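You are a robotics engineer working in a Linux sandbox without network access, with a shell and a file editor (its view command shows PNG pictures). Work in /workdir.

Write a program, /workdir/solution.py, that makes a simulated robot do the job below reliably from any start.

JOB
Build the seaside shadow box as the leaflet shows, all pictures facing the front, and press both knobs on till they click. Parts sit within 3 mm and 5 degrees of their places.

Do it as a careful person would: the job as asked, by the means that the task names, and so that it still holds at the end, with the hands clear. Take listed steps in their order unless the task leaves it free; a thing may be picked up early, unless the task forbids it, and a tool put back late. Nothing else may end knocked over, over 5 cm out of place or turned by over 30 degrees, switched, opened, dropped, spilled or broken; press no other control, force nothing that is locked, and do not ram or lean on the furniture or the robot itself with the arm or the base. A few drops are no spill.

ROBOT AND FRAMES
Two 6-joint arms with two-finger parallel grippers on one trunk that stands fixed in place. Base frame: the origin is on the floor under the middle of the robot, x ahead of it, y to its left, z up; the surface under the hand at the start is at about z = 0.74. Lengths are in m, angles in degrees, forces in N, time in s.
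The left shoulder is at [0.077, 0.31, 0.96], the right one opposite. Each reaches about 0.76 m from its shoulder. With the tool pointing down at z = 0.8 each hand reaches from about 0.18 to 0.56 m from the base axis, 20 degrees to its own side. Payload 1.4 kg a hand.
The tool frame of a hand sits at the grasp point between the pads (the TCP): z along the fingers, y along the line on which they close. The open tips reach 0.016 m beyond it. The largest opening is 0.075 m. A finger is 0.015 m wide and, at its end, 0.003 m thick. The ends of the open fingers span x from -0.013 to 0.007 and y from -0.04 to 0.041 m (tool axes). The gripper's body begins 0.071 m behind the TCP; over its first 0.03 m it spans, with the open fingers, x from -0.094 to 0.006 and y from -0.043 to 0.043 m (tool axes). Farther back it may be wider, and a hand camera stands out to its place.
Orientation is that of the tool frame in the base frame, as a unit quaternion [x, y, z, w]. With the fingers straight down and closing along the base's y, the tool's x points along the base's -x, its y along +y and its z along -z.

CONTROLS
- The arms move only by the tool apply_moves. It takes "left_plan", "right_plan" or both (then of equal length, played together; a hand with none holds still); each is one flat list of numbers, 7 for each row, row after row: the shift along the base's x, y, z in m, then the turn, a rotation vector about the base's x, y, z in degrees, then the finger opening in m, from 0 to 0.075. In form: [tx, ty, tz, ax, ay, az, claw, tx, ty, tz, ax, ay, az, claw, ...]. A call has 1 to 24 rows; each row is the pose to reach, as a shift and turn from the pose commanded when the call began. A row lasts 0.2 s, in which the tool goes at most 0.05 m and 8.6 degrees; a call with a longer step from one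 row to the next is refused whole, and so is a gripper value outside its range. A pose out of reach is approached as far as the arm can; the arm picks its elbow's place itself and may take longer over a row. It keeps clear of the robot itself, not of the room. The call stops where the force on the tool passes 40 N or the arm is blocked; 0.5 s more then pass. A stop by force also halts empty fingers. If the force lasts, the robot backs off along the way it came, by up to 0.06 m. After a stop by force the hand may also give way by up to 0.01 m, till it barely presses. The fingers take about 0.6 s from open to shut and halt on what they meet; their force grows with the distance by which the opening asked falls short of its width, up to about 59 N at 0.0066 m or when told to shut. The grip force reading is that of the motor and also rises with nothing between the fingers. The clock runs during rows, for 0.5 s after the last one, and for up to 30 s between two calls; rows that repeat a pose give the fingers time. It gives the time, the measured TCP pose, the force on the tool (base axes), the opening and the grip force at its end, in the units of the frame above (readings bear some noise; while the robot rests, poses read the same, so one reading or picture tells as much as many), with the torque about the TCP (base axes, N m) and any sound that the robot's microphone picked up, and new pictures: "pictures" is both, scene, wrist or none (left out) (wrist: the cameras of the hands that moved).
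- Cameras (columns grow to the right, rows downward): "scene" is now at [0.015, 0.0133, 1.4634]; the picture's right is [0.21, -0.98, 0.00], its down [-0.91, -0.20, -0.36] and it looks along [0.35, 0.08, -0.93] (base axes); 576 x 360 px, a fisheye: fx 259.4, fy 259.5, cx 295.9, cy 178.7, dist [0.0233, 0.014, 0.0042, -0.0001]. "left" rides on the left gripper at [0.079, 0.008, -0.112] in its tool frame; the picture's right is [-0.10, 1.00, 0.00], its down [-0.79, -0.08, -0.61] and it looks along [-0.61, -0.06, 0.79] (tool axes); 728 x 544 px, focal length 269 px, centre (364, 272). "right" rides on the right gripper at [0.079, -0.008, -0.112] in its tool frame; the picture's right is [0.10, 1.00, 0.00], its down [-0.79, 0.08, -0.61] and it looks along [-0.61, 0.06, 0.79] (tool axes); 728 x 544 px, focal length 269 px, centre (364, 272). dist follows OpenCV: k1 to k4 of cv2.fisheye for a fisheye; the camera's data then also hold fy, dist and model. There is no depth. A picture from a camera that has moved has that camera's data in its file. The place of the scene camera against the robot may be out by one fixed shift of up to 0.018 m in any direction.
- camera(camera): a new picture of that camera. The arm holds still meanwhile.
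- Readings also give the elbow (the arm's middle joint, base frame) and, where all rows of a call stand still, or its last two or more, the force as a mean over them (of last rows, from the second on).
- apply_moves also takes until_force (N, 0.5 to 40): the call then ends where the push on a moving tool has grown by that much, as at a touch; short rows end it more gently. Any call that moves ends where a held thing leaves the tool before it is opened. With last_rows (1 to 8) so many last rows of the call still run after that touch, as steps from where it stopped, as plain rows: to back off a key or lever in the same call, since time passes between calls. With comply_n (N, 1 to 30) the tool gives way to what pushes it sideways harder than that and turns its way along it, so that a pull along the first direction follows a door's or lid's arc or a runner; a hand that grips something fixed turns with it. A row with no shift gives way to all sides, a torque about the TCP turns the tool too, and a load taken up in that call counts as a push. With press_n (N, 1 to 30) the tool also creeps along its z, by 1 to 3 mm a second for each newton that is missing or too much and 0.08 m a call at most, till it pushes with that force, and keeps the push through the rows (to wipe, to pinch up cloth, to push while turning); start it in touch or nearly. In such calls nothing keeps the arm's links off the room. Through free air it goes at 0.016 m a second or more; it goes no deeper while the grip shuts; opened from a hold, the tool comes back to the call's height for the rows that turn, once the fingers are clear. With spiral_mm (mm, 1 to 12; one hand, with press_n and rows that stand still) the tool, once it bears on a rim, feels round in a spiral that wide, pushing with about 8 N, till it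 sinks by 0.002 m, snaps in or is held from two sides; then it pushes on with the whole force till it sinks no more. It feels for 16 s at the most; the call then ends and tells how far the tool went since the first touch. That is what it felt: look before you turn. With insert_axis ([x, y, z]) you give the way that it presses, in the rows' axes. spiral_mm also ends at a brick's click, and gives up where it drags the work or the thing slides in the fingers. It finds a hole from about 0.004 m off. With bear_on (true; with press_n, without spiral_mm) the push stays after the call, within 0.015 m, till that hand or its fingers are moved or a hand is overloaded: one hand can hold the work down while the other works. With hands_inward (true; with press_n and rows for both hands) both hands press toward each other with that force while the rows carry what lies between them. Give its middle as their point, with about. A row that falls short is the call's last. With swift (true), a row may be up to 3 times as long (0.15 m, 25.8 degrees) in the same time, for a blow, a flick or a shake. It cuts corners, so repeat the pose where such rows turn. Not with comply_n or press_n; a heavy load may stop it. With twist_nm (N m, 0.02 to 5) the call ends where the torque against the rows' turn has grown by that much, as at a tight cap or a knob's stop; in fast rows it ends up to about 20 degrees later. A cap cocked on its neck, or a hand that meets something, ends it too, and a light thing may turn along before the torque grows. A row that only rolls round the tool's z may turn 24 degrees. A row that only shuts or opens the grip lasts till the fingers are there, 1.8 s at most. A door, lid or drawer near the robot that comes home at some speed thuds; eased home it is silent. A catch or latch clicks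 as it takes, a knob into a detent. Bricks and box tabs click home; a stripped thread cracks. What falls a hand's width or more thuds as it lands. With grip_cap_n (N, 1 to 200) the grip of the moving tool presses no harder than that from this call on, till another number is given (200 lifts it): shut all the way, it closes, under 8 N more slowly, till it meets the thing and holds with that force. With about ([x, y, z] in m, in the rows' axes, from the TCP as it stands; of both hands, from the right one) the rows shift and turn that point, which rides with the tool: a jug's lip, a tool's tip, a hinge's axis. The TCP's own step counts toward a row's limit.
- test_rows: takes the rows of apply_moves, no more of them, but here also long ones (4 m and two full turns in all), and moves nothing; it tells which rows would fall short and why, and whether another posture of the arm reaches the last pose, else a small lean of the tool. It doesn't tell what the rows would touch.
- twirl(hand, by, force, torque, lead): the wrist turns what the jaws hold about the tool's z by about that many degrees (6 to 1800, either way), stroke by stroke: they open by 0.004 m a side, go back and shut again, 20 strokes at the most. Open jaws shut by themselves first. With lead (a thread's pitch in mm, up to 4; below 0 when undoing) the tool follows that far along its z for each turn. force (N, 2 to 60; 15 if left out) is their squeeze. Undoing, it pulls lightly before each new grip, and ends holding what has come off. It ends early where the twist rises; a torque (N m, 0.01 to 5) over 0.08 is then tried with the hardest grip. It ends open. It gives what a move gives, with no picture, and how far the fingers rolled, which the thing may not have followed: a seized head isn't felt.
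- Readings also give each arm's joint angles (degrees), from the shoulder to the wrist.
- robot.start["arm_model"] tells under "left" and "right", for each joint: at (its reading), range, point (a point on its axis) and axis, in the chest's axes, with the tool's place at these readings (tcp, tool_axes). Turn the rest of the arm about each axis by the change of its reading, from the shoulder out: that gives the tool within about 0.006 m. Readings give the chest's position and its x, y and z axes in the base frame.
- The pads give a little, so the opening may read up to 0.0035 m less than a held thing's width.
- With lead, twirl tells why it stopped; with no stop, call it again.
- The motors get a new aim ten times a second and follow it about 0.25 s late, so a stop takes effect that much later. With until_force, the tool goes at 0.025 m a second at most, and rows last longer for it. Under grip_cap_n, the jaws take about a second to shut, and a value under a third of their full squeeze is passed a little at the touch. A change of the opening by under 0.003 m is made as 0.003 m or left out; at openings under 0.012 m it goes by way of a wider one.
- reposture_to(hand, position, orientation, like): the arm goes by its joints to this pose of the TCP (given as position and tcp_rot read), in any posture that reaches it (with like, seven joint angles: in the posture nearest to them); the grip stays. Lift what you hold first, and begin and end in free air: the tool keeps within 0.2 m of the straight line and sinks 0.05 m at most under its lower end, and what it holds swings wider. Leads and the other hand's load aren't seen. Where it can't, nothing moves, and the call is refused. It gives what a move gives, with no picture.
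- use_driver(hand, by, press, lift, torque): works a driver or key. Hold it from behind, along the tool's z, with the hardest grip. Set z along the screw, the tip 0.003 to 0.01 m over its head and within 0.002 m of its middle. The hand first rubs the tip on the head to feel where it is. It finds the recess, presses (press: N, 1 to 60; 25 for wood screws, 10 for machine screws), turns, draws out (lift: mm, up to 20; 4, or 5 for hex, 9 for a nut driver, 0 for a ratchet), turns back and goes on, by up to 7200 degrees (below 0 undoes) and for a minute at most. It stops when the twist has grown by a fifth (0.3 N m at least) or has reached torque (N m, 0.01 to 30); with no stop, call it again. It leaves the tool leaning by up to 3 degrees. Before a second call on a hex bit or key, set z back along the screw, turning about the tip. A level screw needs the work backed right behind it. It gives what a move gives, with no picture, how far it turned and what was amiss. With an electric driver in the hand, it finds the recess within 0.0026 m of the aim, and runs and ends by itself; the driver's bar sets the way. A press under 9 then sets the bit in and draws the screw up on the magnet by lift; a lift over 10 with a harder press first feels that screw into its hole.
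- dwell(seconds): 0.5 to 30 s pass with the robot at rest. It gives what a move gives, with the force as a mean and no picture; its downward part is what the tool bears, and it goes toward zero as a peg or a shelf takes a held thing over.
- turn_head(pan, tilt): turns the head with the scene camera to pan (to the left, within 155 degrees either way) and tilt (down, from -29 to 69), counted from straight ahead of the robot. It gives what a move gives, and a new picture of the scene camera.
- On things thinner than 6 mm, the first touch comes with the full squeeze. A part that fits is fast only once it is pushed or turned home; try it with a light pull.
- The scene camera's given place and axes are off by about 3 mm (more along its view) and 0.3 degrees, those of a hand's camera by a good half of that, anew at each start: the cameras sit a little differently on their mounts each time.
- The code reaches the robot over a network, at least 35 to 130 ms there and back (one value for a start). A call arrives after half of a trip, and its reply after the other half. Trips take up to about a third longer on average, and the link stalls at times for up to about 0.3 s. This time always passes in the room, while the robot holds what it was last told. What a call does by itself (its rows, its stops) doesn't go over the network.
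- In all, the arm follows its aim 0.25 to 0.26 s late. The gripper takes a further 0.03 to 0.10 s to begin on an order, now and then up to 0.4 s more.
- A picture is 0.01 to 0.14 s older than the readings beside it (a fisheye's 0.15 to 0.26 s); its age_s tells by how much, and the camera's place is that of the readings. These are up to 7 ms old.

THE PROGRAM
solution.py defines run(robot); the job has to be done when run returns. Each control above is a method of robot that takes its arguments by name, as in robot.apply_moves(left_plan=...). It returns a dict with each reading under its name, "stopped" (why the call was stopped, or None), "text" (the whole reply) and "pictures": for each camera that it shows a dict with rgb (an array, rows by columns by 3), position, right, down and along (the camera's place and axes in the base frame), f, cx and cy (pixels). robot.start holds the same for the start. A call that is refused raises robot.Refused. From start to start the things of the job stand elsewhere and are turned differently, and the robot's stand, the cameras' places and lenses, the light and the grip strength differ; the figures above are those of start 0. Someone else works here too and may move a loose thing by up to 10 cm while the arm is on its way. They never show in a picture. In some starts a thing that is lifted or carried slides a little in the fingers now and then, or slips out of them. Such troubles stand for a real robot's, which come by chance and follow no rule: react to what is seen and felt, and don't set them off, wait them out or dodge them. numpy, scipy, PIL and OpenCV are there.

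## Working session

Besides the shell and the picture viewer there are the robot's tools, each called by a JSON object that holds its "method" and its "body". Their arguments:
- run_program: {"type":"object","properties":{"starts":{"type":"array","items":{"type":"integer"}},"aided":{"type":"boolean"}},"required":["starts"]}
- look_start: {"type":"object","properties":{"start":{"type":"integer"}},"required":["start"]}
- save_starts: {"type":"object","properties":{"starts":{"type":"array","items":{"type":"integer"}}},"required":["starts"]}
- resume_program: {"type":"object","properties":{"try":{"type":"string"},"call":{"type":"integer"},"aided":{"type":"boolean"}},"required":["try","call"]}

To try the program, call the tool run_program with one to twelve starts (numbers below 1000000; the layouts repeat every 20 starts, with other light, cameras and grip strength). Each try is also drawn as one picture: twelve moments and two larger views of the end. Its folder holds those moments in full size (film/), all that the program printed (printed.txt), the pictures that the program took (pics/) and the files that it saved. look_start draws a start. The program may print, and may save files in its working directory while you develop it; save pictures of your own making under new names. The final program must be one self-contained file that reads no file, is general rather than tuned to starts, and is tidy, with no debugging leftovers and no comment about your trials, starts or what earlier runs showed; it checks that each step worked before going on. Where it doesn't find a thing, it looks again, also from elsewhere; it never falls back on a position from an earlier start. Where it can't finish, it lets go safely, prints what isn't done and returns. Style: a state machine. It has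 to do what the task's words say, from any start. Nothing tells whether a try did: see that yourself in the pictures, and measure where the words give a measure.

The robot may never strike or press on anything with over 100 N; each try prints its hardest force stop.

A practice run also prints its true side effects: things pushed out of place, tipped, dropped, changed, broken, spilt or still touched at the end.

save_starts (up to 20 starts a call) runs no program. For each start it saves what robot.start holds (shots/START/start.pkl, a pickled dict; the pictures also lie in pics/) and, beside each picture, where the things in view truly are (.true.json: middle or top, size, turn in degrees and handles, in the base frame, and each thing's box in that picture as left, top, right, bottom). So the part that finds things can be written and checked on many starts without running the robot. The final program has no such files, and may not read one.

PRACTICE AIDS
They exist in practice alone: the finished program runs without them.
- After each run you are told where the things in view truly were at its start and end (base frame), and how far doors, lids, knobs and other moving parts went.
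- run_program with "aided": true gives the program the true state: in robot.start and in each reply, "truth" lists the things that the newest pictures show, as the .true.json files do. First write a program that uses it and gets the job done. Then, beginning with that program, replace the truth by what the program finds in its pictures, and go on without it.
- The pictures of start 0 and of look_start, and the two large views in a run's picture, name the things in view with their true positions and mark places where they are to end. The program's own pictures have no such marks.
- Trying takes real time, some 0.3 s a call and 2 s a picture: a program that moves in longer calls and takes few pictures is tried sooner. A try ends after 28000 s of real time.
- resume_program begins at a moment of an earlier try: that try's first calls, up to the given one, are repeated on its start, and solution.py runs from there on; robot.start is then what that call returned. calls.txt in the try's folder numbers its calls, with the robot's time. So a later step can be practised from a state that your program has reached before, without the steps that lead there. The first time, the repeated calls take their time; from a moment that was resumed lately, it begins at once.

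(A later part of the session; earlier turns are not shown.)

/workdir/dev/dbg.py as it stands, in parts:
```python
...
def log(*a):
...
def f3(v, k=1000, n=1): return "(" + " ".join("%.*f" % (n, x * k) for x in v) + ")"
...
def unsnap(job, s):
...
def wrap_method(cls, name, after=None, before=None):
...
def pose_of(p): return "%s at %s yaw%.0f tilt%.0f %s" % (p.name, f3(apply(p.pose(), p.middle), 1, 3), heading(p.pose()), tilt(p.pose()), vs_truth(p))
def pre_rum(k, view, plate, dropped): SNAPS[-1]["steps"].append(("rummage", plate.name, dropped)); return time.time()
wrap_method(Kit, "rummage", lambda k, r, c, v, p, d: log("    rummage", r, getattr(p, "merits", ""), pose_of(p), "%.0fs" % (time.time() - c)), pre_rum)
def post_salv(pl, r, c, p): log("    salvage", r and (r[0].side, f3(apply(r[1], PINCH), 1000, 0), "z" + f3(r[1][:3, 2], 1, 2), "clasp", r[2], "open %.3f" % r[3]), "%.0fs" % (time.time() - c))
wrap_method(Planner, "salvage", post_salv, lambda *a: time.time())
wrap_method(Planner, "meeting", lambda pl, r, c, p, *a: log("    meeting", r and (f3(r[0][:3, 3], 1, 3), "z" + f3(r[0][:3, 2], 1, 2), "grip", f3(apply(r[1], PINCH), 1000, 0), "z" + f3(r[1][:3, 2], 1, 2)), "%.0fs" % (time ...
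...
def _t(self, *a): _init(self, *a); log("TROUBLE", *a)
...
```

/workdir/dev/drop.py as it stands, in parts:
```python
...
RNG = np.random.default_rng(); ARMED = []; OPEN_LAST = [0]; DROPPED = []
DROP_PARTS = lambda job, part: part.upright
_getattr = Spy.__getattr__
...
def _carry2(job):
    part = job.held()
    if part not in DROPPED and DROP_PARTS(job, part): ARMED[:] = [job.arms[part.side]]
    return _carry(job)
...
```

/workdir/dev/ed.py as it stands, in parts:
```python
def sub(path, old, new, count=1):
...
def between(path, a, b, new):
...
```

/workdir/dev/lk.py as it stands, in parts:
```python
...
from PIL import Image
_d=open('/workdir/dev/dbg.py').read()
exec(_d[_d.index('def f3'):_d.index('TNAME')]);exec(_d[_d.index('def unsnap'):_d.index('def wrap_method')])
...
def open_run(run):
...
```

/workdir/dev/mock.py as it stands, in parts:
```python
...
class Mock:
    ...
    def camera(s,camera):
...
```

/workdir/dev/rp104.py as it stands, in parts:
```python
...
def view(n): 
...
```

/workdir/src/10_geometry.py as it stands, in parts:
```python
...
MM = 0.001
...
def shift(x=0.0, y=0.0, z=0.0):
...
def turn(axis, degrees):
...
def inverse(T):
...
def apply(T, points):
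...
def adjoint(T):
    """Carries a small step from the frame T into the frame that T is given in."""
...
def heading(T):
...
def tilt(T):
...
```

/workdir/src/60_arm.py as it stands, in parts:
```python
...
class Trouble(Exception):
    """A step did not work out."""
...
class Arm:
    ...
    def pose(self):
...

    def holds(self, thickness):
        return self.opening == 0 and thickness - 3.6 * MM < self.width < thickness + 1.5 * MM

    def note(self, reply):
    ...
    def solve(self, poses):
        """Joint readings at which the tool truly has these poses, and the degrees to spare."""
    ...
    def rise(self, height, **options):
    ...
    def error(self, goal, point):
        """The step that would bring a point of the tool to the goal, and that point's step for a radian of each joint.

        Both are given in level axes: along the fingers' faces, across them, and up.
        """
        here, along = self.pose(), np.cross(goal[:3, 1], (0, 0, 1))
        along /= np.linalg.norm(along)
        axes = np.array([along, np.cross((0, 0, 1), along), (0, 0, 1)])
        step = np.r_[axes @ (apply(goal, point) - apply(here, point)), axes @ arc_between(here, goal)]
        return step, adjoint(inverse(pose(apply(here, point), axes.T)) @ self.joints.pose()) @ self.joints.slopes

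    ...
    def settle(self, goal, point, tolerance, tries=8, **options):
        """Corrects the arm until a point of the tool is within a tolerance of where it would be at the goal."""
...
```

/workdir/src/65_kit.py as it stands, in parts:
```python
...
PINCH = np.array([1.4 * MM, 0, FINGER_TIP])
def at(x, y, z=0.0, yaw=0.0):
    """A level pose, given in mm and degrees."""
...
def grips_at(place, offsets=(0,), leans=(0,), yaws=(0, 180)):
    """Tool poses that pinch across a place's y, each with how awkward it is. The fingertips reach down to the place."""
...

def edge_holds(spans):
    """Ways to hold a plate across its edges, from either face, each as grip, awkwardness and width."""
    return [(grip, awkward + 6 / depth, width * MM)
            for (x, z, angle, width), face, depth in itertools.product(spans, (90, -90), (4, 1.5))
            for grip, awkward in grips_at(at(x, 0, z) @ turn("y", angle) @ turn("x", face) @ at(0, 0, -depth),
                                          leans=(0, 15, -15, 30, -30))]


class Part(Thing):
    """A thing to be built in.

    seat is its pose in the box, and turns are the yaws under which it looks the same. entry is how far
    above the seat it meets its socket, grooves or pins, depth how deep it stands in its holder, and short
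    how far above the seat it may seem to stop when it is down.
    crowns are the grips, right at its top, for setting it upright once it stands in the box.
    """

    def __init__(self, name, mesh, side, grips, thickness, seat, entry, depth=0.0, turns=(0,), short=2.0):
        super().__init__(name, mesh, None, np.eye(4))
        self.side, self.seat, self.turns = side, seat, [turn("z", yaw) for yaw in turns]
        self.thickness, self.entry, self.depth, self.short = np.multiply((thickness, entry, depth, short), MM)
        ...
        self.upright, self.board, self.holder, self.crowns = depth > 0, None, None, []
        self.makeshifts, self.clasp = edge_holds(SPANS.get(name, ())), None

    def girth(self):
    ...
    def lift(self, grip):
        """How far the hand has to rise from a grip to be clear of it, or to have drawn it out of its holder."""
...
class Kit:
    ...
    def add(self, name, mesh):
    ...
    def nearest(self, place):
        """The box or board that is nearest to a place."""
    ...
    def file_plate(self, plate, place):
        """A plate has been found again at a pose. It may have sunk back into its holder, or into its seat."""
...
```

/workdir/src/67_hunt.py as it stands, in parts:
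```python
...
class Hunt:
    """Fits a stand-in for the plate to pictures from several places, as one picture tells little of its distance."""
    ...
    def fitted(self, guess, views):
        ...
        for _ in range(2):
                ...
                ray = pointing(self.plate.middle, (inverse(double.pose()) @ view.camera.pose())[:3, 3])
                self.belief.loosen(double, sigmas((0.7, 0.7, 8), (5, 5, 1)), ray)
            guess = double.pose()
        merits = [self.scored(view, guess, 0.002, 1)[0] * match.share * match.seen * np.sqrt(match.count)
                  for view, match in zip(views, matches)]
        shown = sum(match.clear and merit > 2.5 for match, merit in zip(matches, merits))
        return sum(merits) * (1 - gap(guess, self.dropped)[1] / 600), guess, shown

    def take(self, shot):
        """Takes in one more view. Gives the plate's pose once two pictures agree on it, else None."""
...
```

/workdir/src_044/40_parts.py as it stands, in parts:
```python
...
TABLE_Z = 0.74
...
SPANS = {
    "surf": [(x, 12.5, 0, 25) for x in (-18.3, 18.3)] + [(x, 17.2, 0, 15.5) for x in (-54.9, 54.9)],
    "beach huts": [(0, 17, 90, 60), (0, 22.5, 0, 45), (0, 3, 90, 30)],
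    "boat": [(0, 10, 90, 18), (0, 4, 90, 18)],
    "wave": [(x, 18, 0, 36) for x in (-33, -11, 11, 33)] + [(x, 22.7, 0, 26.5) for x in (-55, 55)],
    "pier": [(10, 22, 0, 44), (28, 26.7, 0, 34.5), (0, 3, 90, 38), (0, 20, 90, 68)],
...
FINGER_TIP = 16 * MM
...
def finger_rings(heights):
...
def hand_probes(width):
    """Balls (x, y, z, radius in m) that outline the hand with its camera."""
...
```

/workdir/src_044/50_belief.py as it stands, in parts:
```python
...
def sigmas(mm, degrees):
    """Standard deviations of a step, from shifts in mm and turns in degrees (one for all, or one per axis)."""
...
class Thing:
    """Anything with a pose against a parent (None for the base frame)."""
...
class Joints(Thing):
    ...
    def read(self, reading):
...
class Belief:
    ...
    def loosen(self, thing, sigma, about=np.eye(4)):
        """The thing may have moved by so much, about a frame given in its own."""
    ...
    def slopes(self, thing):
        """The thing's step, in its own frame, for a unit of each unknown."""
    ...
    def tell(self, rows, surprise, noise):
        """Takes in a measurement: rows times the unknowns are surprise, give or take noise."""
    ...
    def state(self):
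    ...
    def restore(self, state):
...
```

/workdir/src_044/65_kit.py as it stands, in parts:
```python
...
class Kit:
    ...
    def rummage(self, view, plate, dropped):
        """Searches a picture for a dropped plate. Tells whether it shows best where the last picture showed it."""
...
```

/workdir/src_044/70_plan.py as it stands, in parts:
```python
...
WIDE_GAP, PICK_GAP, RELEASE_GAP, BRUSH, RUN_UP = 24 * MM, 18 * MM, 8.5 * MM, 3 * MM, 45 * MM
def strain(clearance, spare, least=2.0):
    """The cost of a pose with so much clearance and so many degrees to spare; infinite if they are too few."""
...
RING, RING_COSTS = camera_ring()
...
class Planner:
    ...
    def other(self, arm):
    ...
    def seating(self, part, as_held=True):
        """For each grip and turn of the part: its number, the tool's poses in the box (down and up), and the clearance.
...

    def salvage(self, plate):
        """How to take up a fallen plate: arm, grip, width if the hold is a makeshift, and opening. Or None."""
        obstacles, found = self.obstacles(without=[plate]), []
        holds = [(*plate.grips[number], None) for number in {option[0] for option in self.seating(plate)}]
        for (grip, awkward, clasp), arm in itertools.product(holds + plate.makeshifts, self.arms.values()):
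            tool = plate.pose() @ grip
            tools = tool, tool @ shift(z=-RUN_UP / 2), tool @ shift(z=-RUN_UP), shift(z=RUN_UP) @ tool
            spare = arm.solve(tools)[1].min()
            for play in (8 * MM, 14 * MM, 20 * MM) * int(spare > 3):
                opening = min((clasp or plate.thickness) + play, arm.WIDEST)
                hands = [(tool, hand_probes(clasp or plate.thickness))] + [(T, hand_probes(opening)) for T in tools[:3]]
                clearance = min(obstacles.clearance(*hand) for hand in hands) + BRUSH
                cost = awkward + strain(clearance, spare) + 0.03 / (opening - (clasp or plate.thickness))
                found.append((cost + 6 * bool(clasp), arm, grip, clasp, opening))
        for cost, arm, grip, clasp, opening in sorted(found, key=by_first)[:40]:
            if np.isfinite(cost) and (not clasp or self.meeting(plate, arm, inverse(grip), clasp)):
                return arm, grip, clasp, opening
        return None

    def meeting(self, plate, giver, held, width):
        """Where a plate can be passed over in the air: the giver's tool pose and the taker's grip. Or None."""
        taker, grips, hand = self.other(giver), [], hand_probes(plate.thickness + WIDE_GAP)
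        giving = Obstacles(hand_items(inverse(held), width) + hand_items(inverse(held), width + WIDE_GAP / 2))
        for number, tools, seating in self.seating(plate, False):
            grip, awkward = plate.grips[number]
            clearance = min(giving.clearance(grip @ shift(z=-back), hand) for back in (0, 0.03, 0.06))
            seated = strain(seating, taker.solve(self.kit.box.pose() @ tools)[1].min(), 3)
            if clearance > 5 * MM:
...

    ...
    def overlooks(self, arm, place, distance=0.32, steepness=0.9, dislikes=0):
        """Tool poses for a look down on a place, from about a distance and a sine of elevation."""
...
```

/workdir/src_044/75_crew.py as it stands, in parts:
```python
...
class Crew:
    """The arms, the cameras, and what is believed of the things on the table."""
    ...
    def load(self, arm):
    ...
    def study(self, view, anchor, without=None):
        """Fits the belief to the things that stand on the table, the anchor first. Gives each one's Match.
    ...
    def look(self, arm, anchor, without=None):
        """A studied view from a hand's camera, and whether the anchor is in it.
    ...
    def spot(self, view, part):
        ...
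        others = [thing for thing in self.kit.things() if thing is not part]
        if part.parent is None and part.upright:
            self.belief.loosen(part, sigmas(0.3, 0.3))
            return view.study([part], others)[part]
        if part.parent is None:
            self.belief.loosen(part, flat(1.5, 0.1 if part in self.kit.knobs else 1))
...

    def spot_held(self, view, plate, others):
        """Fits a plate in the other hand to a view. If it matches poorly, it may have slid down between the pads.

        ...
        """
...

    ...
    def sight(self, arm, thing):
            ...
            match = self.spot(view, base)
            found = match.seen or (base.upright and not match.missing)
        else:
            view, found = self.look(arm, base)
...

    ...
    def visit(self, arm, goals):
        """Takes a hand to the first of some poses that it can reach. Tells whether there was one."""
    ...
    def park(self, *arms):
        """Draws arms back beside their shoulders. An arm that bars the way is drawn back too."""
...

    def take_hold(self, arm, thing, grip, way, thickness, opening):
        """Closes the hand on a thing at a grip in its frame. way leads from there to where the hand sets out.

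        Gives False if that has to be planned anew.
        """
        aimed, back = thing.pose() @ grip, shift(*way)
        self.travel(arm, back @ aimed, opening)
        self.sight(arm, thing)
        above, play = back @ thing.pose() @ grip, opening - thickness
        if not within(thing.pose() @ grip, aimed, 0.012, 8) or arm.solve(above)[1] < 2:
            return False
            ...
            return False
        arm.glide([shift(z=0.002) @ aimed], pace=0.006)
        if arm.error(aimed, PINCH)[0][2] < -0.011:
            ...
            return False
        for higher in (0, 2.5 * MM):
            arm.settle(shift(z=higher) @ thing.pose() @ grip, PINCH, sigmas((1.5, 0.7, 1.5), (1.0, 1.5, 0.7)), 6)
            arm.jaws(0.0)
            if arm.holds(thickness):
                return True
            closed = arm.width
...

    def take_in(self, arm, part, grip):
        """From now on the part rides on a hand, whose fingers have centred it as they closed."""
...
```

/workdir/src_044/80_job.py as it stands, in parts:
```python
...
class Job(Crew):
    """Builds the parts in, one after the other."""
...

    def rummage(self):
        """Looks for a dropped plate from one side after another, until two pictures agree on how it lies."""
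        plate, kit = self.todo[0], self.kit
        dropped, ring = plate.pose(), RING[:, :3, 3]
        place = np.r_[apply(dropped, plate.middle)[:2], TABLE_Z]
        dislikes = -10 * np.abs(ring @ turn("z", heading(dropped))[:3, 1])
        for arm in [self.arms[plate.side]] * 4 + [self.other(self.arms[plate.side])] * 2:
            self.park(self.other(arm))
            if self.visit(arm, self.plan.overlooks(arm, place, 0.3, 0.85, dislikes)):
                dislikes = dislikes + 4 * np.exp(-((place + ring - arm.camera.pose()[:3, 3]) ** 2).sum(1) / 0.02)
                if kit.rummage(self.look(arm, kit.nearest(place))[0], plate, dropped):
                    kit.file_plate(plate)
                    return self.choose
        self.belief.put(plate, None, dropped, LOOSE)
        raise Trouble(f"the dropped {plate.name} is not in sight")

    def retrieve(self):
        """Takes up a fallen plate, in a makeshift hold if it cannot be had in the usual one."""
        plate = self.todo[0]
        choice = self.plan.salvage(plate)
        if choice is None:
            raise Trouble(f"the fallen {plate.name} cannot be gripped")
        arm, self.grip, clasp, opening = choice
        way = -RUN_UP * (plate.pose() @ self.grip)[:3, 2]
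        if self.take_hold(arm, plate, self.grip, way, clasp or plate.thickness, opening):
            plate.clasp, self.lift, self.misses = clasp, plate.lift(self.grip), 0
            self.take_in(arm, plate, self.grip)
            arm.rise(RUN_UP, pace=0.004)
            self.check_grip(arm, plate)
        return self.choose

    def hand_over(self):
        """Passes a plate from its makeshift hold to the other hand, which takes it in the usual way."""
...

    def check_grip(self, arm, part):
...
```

View /workdir/v/a.png

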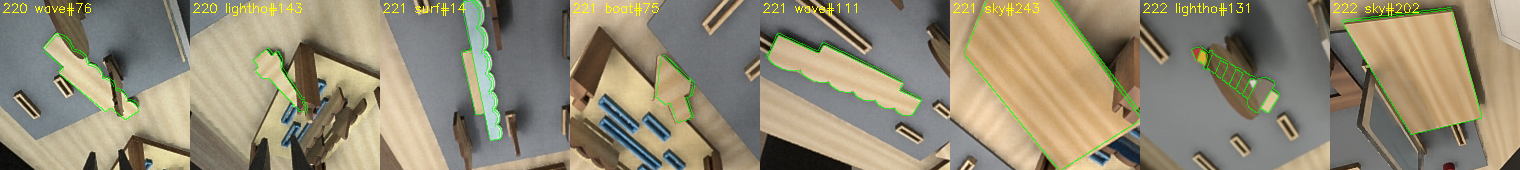

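```bash
cd /workdir && python3 - <<'EOF'
exec(open('/workdir/dev/ed.py').read())
sub('67_hunt.py','''                self.belief.loosen(double, sigmas((0.7, 0.7, 8), (5, 5, 1)), ray)
''','''                self.belief.loosen(double, sigmas((0.7, 0.7, 8), (5, 5, 1)), ray)
                lowest = min(apply(double.pose(), double.mesh.corners), key=operator.itemgetter(2))
                if lowest[2] < TABLE_Z:
                    rising = adjoint(shift(*-lowest) @ double.pose()) @ self.belief.slopes(double)
                    self.belief.tell(rising[2:3], [TABLE_Z - lowest[2]], [MM])
''')
between('65_kit.py','''def edge_holds(spans):''','''class Part(Thing):''','''class Hold:
    """A way to take up a fallen plate.

    clasp is the plate's width between the fingers if the hold is a makeshift, with which it cannot be built in.
    The fingers may come at its faces askew by some degrees; it then turns flush with them as it is lifted.
    """
    BITE = 11.0

    def __init__(self, grip, awkward, clasp=None, skew=0.0):
        self.grip, self.awkward, self.clasp = grip, awkward + 6 * bool(clasp) + abs(skew) / 8, clasp
        pivot = shift(*PINCH) @ at(0, 0, -self.BITE / 2)
        self.onset = grip @ pivot @ turn("x", skew) @ inverse(pivot)
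        self.droop = abs(np.sin(np.radians(skew)))
        self.slack = 1.2 * self.droop * self.BITE * MM


def edge_holds(spans):
    """Ways to hold a cutout across its edges, from either face."""
    return [Hold(grip, awkward + 6 / depth, width * MM)
            for (x, z, angle, width), face, depth in itertools.product(spans, (90, -90), (4, 1.5))
            for grip, awkward in grips_at(at(x, 0, z) @ turn("y", angle) @ turn("x", face) @ at(0, 0, -depth),
                                          leans=(0, 15, -15, 30, -30))]


def rim_holds(width, height):
    """Ways to hold a panel by its faces, anywhere along its rim. Near the middle of its top they are no makeshift."""
    holds = []
    for angle, along, across in ((0, width, height), (180, width, height), (90, height, width), (-90, height, width)):
        rim = at(0, 0, height / 2) @ turn("y", angle) @ at(0, 0, across / 2 - Hold.BITE)
        for offset, skew in itertools.product(np.linspace(-1, 1, 7) * (along / 2 - 10), (0, 12, -12, 22, -22, 32, -32)):
            clasp = None if angle == 0 and abs(offset) < 0.3 * width else 4 * MM
            holds += [Hold(grip, 2 + awkward / 3, clasp, skew)
                      for grip, awkward in grips_at(rim, (offset,), (0, 22, -22, 45, -45))]
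    return holds


''')
sub('65_kit.py','''        self.makeshifts, self.clasp = edge_holds(SPANS.get(name, ())), None
''','''        self.clasp = None

    def holds(self):
        """The ways to take it up, besides its grips, if it is a plate and has fallen."""
        return edge_holds(SPANS[self.name]) if self.name in SPANS else rim_holds(*self.middle[::2] * 0 + np.ptp(self.skin, axis=0)[:3:2] / MM)
''')
sub('65_kit.py','''        return edge_holds(SPANS[self.name]) if self.name in SPANS else rim_holds(*self.middle[::2] * 0 + np.ptp(self.skin, axis=0)[:3:2] / MM)
''','''        width, _, height = np.ptp(self.mesh.corners, axis=0) / MM
        return edge_holds(SPANS[self.name]) if self.name in SPANS else rim_holds(width, height)
''')
between('70_plan.py','''    def salvage(self, plate):''','''    def meeting(self''','''    def salvage(self, plate):
        """How to take up a fallen plate: the arm, the Hold and the opening. Or None."""
        obstacles, found = self.obstacles(without=[plate]), []
        holds = [Hold(*plate.grips[number]) for number in {option[0] for option in self.seating(plate)}] + plate.holds()
        tools = plate.pose() @ [hold.onset for hold in holds]
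        ways = [tools @ shift(z=-back) for back in (0, RUN_UP / 2, RUN_UP)]
        ways = np.stack(ways + [shift(z=plate.hoist(hold)) @ tool for hold, tool in [()] if 0] + [np.array(
            [shift(z=plate.hoist(hold)) @ tool for hold, tool in zip(holds, tools)])], 1)
        for arm in self.arms.values():
            spare = arm.solve(ways)[1].min(1)
            for k in np.flatnonzero((spare > 3) & (tools[:, 2, 2] < 0)):
                hold, width = holds[k], holds[k].clasp or plate.thickness
                inner = obstacles.clearance(ways[k, 0], hand_probes(width))
                for play in (6 * MM, 9 * MM, 14 * MM, 20 * MM) * int(inner > 0):
                    opening = min(width + hold.slack + play, arm.WIDEST)
                    clearance = min(inner, *(obstacles.clearance(T, hand_probes(opening)) for T in ways[k, :3]))
                    cost = hold.awkward + strain(clearance + BRUSH, spare[k]) + 0.03 / (opening - width - hold.slack)
                    found.append((cost, arm, hold, opening))
        tried = []
        for cost, arm, hold, opening in sorted(found, key=by_first):
            if np.isfinite(cost) and len(tried) < 30 and (arm, hold) not in tried:
                tried.append((arm, hold))
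                if not hold.clasp or self.meeting(plate, arm, inverse(hold.grip), hold.clasp):
                    return arm, hold, opening
        return None

''')
sub('70_plan.py','''        ways = [tools @ shift(z=-back) for back in (0, RUN_UP / 2, RUN_UP)]
        ways = np.stack(ways + [shift(z=plate.hoist(hold)) @ tool for hold, tool in [()] if 0] + [np.array(
            [shift(z=plate.hoist(hold)) @ tool for hold, tool in zip(holds, tools)])], 1)
''','''        lifted = np.array([shift(z=RUN_UP + hold.droop * plate.height) for hold in holds]) @ tools
        ways = np.stack([tools, tools @ shift(z=-RUN_UP / 2), tools @ shift(z=-RUN_UP), lifted], 1)
''')
between('80_job.py','''    def rummage(self):''','''    def hand_over(self):''','''    def rummage(self):
        """Looks for a dropped plate from one side after another, until two pictures agree on how it lies."""
        plate, ring = self.todo[0], RING[:, :3, 3]
        hunt = Hunt(self.kit, plate)
        dislikes = -10 * np.abs(ring @ turn("z", heading(plate.pose()))[:3, 1])
        for arm in [self.arms[plate.side]] * 4 + [self.other(self.arms[plate.side])] * 2:
            self.park(self.other(arm))
            if self.visit(arm, self.plan.overlooks(arm, hunt.place, 0.3, 0.85, dislikes)):
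                dislikes = dislikes + 4 * np.exp(-((hunt.place + ring - arm.camera.pose()[:3, 3]) ** 2).sum(1) / 0.02)
                place = hunt.take(self.look(arm, self.kit.nearest(hunt.place))[0])
                if place is not None:
                    self.kit.file_plate(plate, place)
                    return self.choose
        raise Trouble(f"the dropped {plate.name} is not in sight")

    def retrieve(self):
        """Takes up a fallen plate, in a makeshift hold if it cannot be had in the usual one."""
        plate = self.todo[0]
        choice = self.plan.salvage(plate)
        if choice is None:
            raise Trouble(f"the fallen {plate.name} cannot be gripped")
        arm, hold, opening = choice
        way = -RUN_UP * (plate.pose() @ hold.onset)[:3, 2]
        if self.take_hold(arm, plate, hold.onset, way, hold.clasp or plate.thickness, opening, hold.slack):
            plate.clasp, self.grip, self.lift, self.misses = hold.clasp, hold.grip, plate.lift(hold.grip), 0
            plate.local = plate.local @ hold.onset @ inverse(hold.grip)
            self.take_in(arm, plate, hold.grip)
            arm.rise(RUN_UP + hold.droop * plate.height, pace=0.004)
            self.check_grip(arm, plate)
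        return self.choose

''')
sub('60_arm.py','''    def holds(self, thickness):
        return self.opening == 0 and thickness - 3.6 * MM < self.width < thickness + 1.5 * MM
''','''    def holds(self, thickness, slack=0.0):
        return self.opening == 0 and thickness - 3.6 * MM < self.width < thickness + slack + 1.5 * MM
''')
sub('60_arm.py','''        Both are given in level axes: along the fingers' faces, across them, and up.
''','''        Both are given in these axes: level along the fingers' faces, across them, and upward along them.
''')
sub('60_arm.py','''        axes = np.array([along, np.cross((0, 0, 1), along), (0, 0, 1)])
''','''        axes = np.array([along, goal[:3, 1], np.cross(along, goal[:3, 1])])
''')
sub('75_crew.py','''    def take_hold(self, arm, thing, grip, way, thickness, opening):
        """Closes the hand on a thing at a grip in its frame. way leads from there to where the hand sets out.

        Gives False if that has to be planned anew.
        """
        aimed, back = thing.pose() @ grip, shift(*way)
''','''    def take_hold(self, arm, thing, grip, way, thickness, opening, slack=0.0):
        """Closes the hand on a thing at a grip in its frame. Gives False if that has to be planned anew.

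        way leads from there to where the hand sets out. slack is how much thicker the thing may seem, being askew.
        """
        aimed, back, inch = thing.pose() @ grip, shift(*way), np.divide(way, np.linalg.norm(way)) * MM
''')
sub('75_crew.py','''opening - thickness
''','''opening - thickness - slack
''')
sub('75_crew.py','''shift(z=0.002) @ aimed]''','''shift(*2 * inch) @ aimed]''')
sub('75_crew.py','''        for higher in (0, 2.5 * MM):
            arm.settle(shift(z=higher) @ thing.pose() @ grip,''','''        for short in (0, 2.5):
            arm.settle(shift(*short * inch) @ thing.pose() @ grip,''')
sub('75_crew.py','''            if arm.holds(thickness):
                return True''','''            if arm.holds(thickness, slack):
                return True''')
sub('75_crew.py','''        if part.parent is None and part.upright:
            self.belief.loosen(part, sigmas(0.3, 0.3))
            return view.study([part], others)[part]
''','''        if part.parent is None and part.upright:
            return self.spot_fallen(view, part, others)
''')
sub('75_crew.py','''    def spot_held(self''','''    def spot_fallen(self, view, plate, others):
        """Fits a fallen plate to a view. If it matches poorly, it may lie farther off than was thought."""
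        before = self.belief.state()
        best = -1, None, before
        for doubt, toll in ((0.3, 0), (5, 0.15)):
            if best[0] < 0.55:
                self.belief.restore(before)
                self.belief.loosen(plate, sigmas(doubt, doubt), shift(*plate.middle))
                match = view.study([plate], others)[plate]
                best = max(best, (match.share - toll, match, self.belief.state()), key=by_first)
        self.belief.restore(best[2])
        return best[1]

    def spot_held(self''')
sub('75_crew.py','''            found = match.seen or (base.upright and not match.missing)
''','''            found = match.seen or (base.upright and (match.share > 0.25 or not match.missing))
''')
s=open('dev/dbg.py').read()
a=s.index('def pre_rum');b=s.index('wrap_method(Planner, "salvage"')
s=s[:a]+'''def post_rum(h, r, c, v):
    T = h.best[1] if hasattr(h, "best") else h.leads[0][0]; p = Thing(h.plate.name, h.plate.mesh, None, T); p.middle = h.plate.middle
    log("    rummage", r is not None, "%.1f/%d" % h.best[::2] if hasattr(h, "best") else "", pose_of(p), "%.0fs" % (time.time() - c))
wrap_method(Hunt, "take", post_rum, lambda *a: time.time())
def post_salv(pl, r, c, p): log("    salvage", r and (r[0].side, f3(apply(r[1].grip, PINCH), 1000, 0), "z" + f3(r[1].grip[:3, 2], 1, 2), "clasp", r[1].clasp, "skew %.0f" % np.degrees(np.arcsin(r[1].droop)), "open %.3f" % r[2]), "%.0fs" % (time.time() - c))
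'''+s[b:]
open('dev/dbg.py','w').write(s)
EOF
cat > dev/sv.py <<'EOF'
"""usage: sv.py BATCH : plans the salvage anew at each logged retrieve state"""
exec(open('/workdir/dev/lk.py').read().split("if __name__")[0])
import time, multiprocessing as mp
def one(c):
    d,k=c;job,S=open_run(d);unsnap(job,S['states'][k]);p=job.todo[0];t0=time.time();n=[0];m=job.plan.meeting
    def mm(*a): n[0]+=1;return m(*a)
    job.plan.meeting=mm;r=job.plan.salvage(p)
    print(d[-3:],S['states'][k]['call'],'%-16s'%p.name,f3(apply(p.pose(),p.middle),1,3),'yaw%.0f tilt%.0f'%(heading(p.pose()),tilt(p.pose())),'z',f3(np.sort(apply(p.pose(),p.mesh.corners)[:,2])[[0,-1]],1,3),'->',r and (r[0].side,f3(apply(r[1].grip,PINCH),1000,0),'z'+f3(r[1].grip[:3,2],1,2),r[1].clasp,'skew %.0f'%np.degrees(np.arcsin(r[1].droop)),'open %.3f'%r[2]),'meetings',n[0],'%.0fs'%(time.time()-t0),flush=True)
if __name__=='__main__':
    cs=[];cv2.setNumThreads(1)
    for d in sorted(glob.glob('runs/%s_start*'%sys.argv[1])):
        S=pickle.load(open(d+'/snaps.pkl','rb'));seen=set()
        for k,s in enumerate(S['states']):
            if s['state']=='retrieve' and s['todo'][0] not in seen: seen.add(s['todo'][0]);cs.append((d.split('/')[1],k))
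    with mp.Pool(2) as P: P.map(one,cs,1)
EOF
awk 'length>120 {print FILENAME": "FNR}' src/*.py; timeout 560 python3 dev/sv.py 044
```

```text
220 128 beach huts       (0.286 0.074 0.761) yaw-42 tilt0 z (0.739 0.784) -> ('right', '(0 0 28)', 'z(-0.26 0.00 -0.97)', None, 'skew 0', 'open 0.024') meetings 0 0s
220 66 surf             (0.309 0.277 0.760) yaw-70 tilt2 z (0.747 0.772) -> ('left', '(-18 0 14)', 'z(0.26 0.00 -0.97)', None, 'skew 0', 'open 0.024') meetings 0 0s
220 243 boat             (0.312 0.065 0.741) yaw-44 tilt89 z (0.738 0.744) -> None meetings 0 0s
220 591 lighthouse       (0.324 0.011 0.754) yaw14 tilt72 z (0.738 0.769) -> ('right', '(-0 -3 14)', 'z(-0.00 -0.97 -0.26)', 0.035500000000000004, 'skew 0', 'open 0.056') meetings 1 0s
220 364 wave             (0.360 0.143 0.749) yaw103 tilt94 z (0.746 0.752) -> ('right', '(-55 -0 23)', 'z(0.26 -0.97 -0.00)', 0.0265, 'skew 0', 'open 0.046') meetings 1 0s
220 701 big wheel        (0.364 0.095 0.748) yaw-180 tilt98 z (0.740 0.756) -> ('right', '(-0 4 58)', 'z(-0.00 1.00 -0.00)', 0.058, 'skew 0', 'open 0.075') meetings 1 0s
220 905 right side panel (0.487 0.306 0.797) yaw-91 tilt24 z (0.755 0.839) -> ('left', '(0 0 79)', 'z(0.00 0.00 -1.00)', None, 'skew 32', 'open 0.031') meetings 0 1s
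220 956 sky              (0.498 -0.250 0.754) yaw-82 tilt90 z (0.739 0.769) -> ('right', '(69 0 80)', 'z(-0.71 0.00 0.71)', 0.004, 'skew 32', 'open 0.031') meetings 1 1s
221 78 surf             (0.425 0.139 0.750) yaw-93 tilt96 z (0.746 0.753) -> ('left', '(-18 0 12)', 'z(0.26 0.97 -0.00)', 0.025, 'skew 0', 'open 0.039') meetings 1 0s
220 1010 pane             (0.405 -0.140 0.748) yaw19 tilt95 z (0.739 0.757) -> None meetings 0 1s
221 239 beach huts       (0.338 0.084 0.745) yaw129 tilt96 z (0.739 0.752) -> ('left', '(-0 1 3)', 'z(-0.00 1.00 -0.00)', 0.03, 'skew 0', 'open 0.050') meetings 1 0s
221 549 pier             (0.505 0.217 0.755) yaw-148 tilt100 z (0.746 0.765) -> ('left', '(-0 1 3)', 'z(-0.00 0.87 0.50)', 0.038, 'skew 0', 'open 0.058') meetings 1 0s
221 681 lighthouse       (0.345 0.021 0.740) yaw64 tilt90 z (0.738 0.742) -> None meetings 0 0s
221 468 wave             (0.416 0.181 0.755) yaw-79 tilt82 z (0.748 0.763) -> ('left', '(-55 -4 23)', 'z(0.00 -1.00 -0.00)', 0.0265, 'skew 0', 'open 0.046') meetings 1 1s
221 901 left side panel  (0.470 0.123 0.757) yaw-91 tilt80 z (0.747 0.767) -> ('left', '(-43 0 80)', 'z(0.71 0.00 0.71)', 0.004, 'skew 32', 'open 0.020') meetings 1 1s
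221 958 right side panel (0.470 0.123 0.758) yaw-91 tilt80 z (0.748 0.768) -> ('left', '(-39 0 80)', 'z(1.00 0.00 -0.00)', 0.004, 'skew 22', 'open 0.023') meetings 1 1s
222 67 surf             (0.260 0.233 0.760) yaw-74 tilt3 z (0.747 0.772) -> ('left', '(0 0 14)', 'z(0.26 0.00 -0.97)', None, 'skew 0', 'open 0.024') meetings 0 0s
222 156 beach huts       (0.216 0.071 0.769) yaw-55 tilt1 z (0.746 0.792) -> ('left', '(0 0 27)', 'z(0.00 0.00 -1.00)', None, 'skew 0', 'open 0.024') meetings 0 0s
221 1165 pane             (0.481 -0.180 0.752) yaw-21 tilt75 z (0.738 0.766) -> None meetings 2 1s
222 495 lighthouse       (0.335 0.167 0.749) yaw25 tilt90 z (0.747 0.752) -> ('left', '(-0 1 14)', 'z(-0.00 1.00 -0.00)', 0.035500000000000004, 'skew 0', 'open 0.056') meetings 1 0s
222 592 big wheel        (0.359 0.188 0.796) yaw-85 tilt18 z (0.751 0.838) -> ('left', '(0 0 60)', 'z(0.00 0.00 -1.00)', None, 'skew 0', 'open 0.024') meetings 0 0s
222 354 wave             (0.315 0.025 0.751) yaw40 tilt87 z (0.746 0.757) -> None meetings 10 1s
222 652 left side panel  (0.369 0.104 0.758) yaw-79 tilt82 z (0.748 0.768) -> ('left', '(-41 0 80)', 'z(0.93 0.00 -0.37)', 0.004, 'skew 32', 'open 0.025') meetings 1 1s
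222 712 right side panel (0.368 0.267 0.757) yaw-90 tilt81 z (0.747 0.767) -> ('left', '(0 0 83)', 'z(-0.71 0.00 -0.71)', None, 'skew 32', 'open 0.025') meetings 0 1s
222 837 sky              (0.453 -0.336 0.762) yaw86 tilt96 z (0.747 0.776) -> ('right', '(-67 0 45)', 'z(0.93 0.00 0.37)', 0.004, 'skew 32', 'open 0.025') meetings 1 1s
222 868 pane             (0.425 -0.355 0.765) yaw-91 tilt90 z (0.762 0.767) -> ('right', '(22 0 81)', 'z(-0.37 0.00 -0.93)', None, 'skew 32', 'open 0.025') meetings 0 1s
```

```bash
cd /workdir && tail -qn1 runs/042_start*/log.txt | cut -c1-40; python3 - <<'EOF'
exec(open('/workdir/dev/ed.py').read())
between('65_kit.py','''class Hold:''','''def edge_holds''','''class Hold:
    """A way to take up a fallen plate.

    clasp is the plate's width between the fingers if the hold is a makeshift, with which it cannot be built in.
    Fingers that overlap its faces by a bite may come at them askew; it then turns flush as it is lifted.
    """

    def __init__(self, grip, awkward, clasp=None, skew=0.0, bite=0.0):
        self.grip, self.awkward, self.clasp = grip, awkward + 6 * bool(clasp) + abs(skew) / 8, clasp
        self.onset = grip @ shift(z=FINGER_TIP - bite / 2) @ turn("x", skew) @ shift(z=bite / 2 - FINGER_TIP)
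        self.droop = abs(np.tan(np.radians(skew)))
        self.slack = self.droop * bite


''')
sub('65_kit.py','''itertools.product(spans, (90, -90), (4, 1.5))''','''itertools.product(spans, (90, -90), (4, 1.5, 0.7))''')
between('65_kit.py','''    holds = []
    for angle, along''','''class Part(Thing)''','''    holds, pad = [], finger_rings(np.arange(15.7, -40, -1))[:, :2].reshape(-1, 3) * MM
    for angle, along, across in ((0, width, height), (180, width, height), (90, height, width), (-90, height, width)):
        rim = at(0, 0, height / 2) @ turn("y", angle) @ at(0, 0, across / 2 - 11)
        for offset in np.linspace(-1, 1, 7) * (along / 2 - 12):
            clasp = None if angle == 0 and abs(offset) < 0.3 * width else 4 * MM
            for grip, awkward in grips_at(rim, (offset,), (0, 20, -20, 40, -40)):
                covered = np.abs(apply(grip, pad)[:, ::2] / MM - (0, height / 2)) < (width / 2, height / 2)
                bite = np.ptp(pad[covered.all(1), 2])
                holds += [Hold(grip, 2 + awkward / 3, clasp, skew, bite) for skew in (0, 12, -12, 22, -22, 32, -32)]
    return [hold for hold in holds if hold.slack < 10 * MM]


''')
sub('70_plan.py','''* int(inner > 0):''','''* int(inner > -BRUSH):''')
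s=open('dev/drop.py').read()
s=s.replace('''DROP_PARTS = lambda job, part: part.upright''','''DROP_PARTS = lambda job, part: part.upright and part not in job.kit.cutouts; DROPS = 1; MOST_TIME = 1900''')
s=s.replace('''if part not in DROPPED and DROP_PARTS''','''if DROPPED.count(part) < DROPS and DROP_PARTS''')
s+='''
wrap_method(Job, "choose", None, lambda j: (_ for _ in ()).throw(KeyboardInterrupt) if time.time() - T0 > MOST_TIME else None)
_recover = Job.recover
def _recover2(job):
    if any(x in LAST[0] for x in ("cannot be gripped", "the dropped")): job.troubles = 6
    return _recover(job)
Job.recover = _recover2
LAST = [""]
def _t2(self, *a): _t(self, *a); LAST[0] = a[0]
Trouble.__init__ = _t2
_fit_lean = Crew.fit_lean
Crew.fit_lean = lambda j, v, c: None if c.parent is j.kit.leaflet else _fit_lean(j, v, c)
'''
open('dev/drop.py','w').write(s)
s=open('dev/dbg.py').read().replace('np.arcsin(r[1].droop)','np.arctan(r[1].droop)');open('dev/dbg.py','w').write(s)
s=open('dev/sv.py').read().replace('np.arcsin(r[1].droop)','np.arctan(r[1].droop)');open('dev/sv.py','w').write(s)
EOF
awk 'length>120 {print FILENAME": "FNR}' src/*.py; timeout 560 python3 dev/sv.py 044 | grep -E "None meet|panel|sky|pane"; ./build.sh dev/dbg.py dev/drop.py
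```

```text
 570 1137 END todo []
 586 1139 END todo []
 563 1105 END todo []
 540 1032 END todo []
 568 1123 END todo []
 569 1157 END todo []
 324  658 END todo ['lighthouse', 'big w
 564 1111 END todo []
 547 1109 END todo []
 560 1102 END todo []
 604 1186 END todo []
 491  974 END todo ['sky', 'pane', 'top 
220 905 right side panel (0.487 0.306 0.797) yaw-91 tilt24 z (0.755 0.839) -> ('left', '(0 0 79)', 'z(0.00 0.00 -1.00)', None, 'skew 32', 'open 0.030') meetings 0 1s
220 956 sky              (0.498 -0.250 0.754) yaw-82 tilt90 z (0.739 0.769) -> ('right', '(68 0 67)', 'z(-0.77 0.00 0.64)', 0.004, 'skew 32', 'open 0.027') meetings 1 1s
220 1010 pane             (0.405 -0.140 0.748) yaw19 tilt95 z (0.739 0.757) -> None meetings 0 1s
221 681 lighthouse       (0.345 0.021 0.740) yaw64 tilt90 z (0.738 0.742) -> None meetings 6 0s
221 901 left side panel  (0.470 0.123 0.757) yaw-91 tilt80 z (0.747 0.767) -> ('left', '(-42 0 78)', 'z(0.77 0.00 0.64)', 0.004, 'skew 32', 'open 0.019') meetings 1 0s
221 958 right side panel (0.470 0.123 0.758) yaw-91 tilt80 z (0.748 0.768) -> ('left', '(-39 0 78)', 'z(1.00 0.00 -0.00)', 0.004, 'skew 22', 'open 0.022') meetings 1 0s
221 1165 pane             (0.481 -0.180 0.752) yaw-21 tilt75 z (0.738 0.766) -> None meetings 1 1s
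222 652 left side panel  (0.369 0.104 0.758) yaw-79 tilt82 z (0.748 0.768) -> ('left', '(-41 0 78)', 'z(0.94 0.00 -0.34)', 0.004, 'skew 32', 'open 0.025') meetings 1 1s
222 712 right side panel (0.368 0.267 0.757) yaw-90 tilt81 z (0.747 0.767) -> ('left', '(25 0 82)', 'z(-0.64 0.00 -0.77)', None, 'skew 32', 'open 0.026') meetings 0 1s
222 837 sky              (0.453 -0.336 0.762) yaw86 tilt96 z (0.747 0.776) -> ('right', '(-67 0 34)', 'z(0.94 0.00 0.34)', 0.004, 'skew 32', 'open 0.031') meetings 1 1s
222 868 pane             (0.425 -0.355 0.765) yaw-91 tilt90 z (0.762 0.767) -> ('left', '(-68 0 45)', 'z(0.77 0.00 -0.64)', 0.004, 'skew 22', 'open 0.024') meetings 1 1s
3284 solution.py
```

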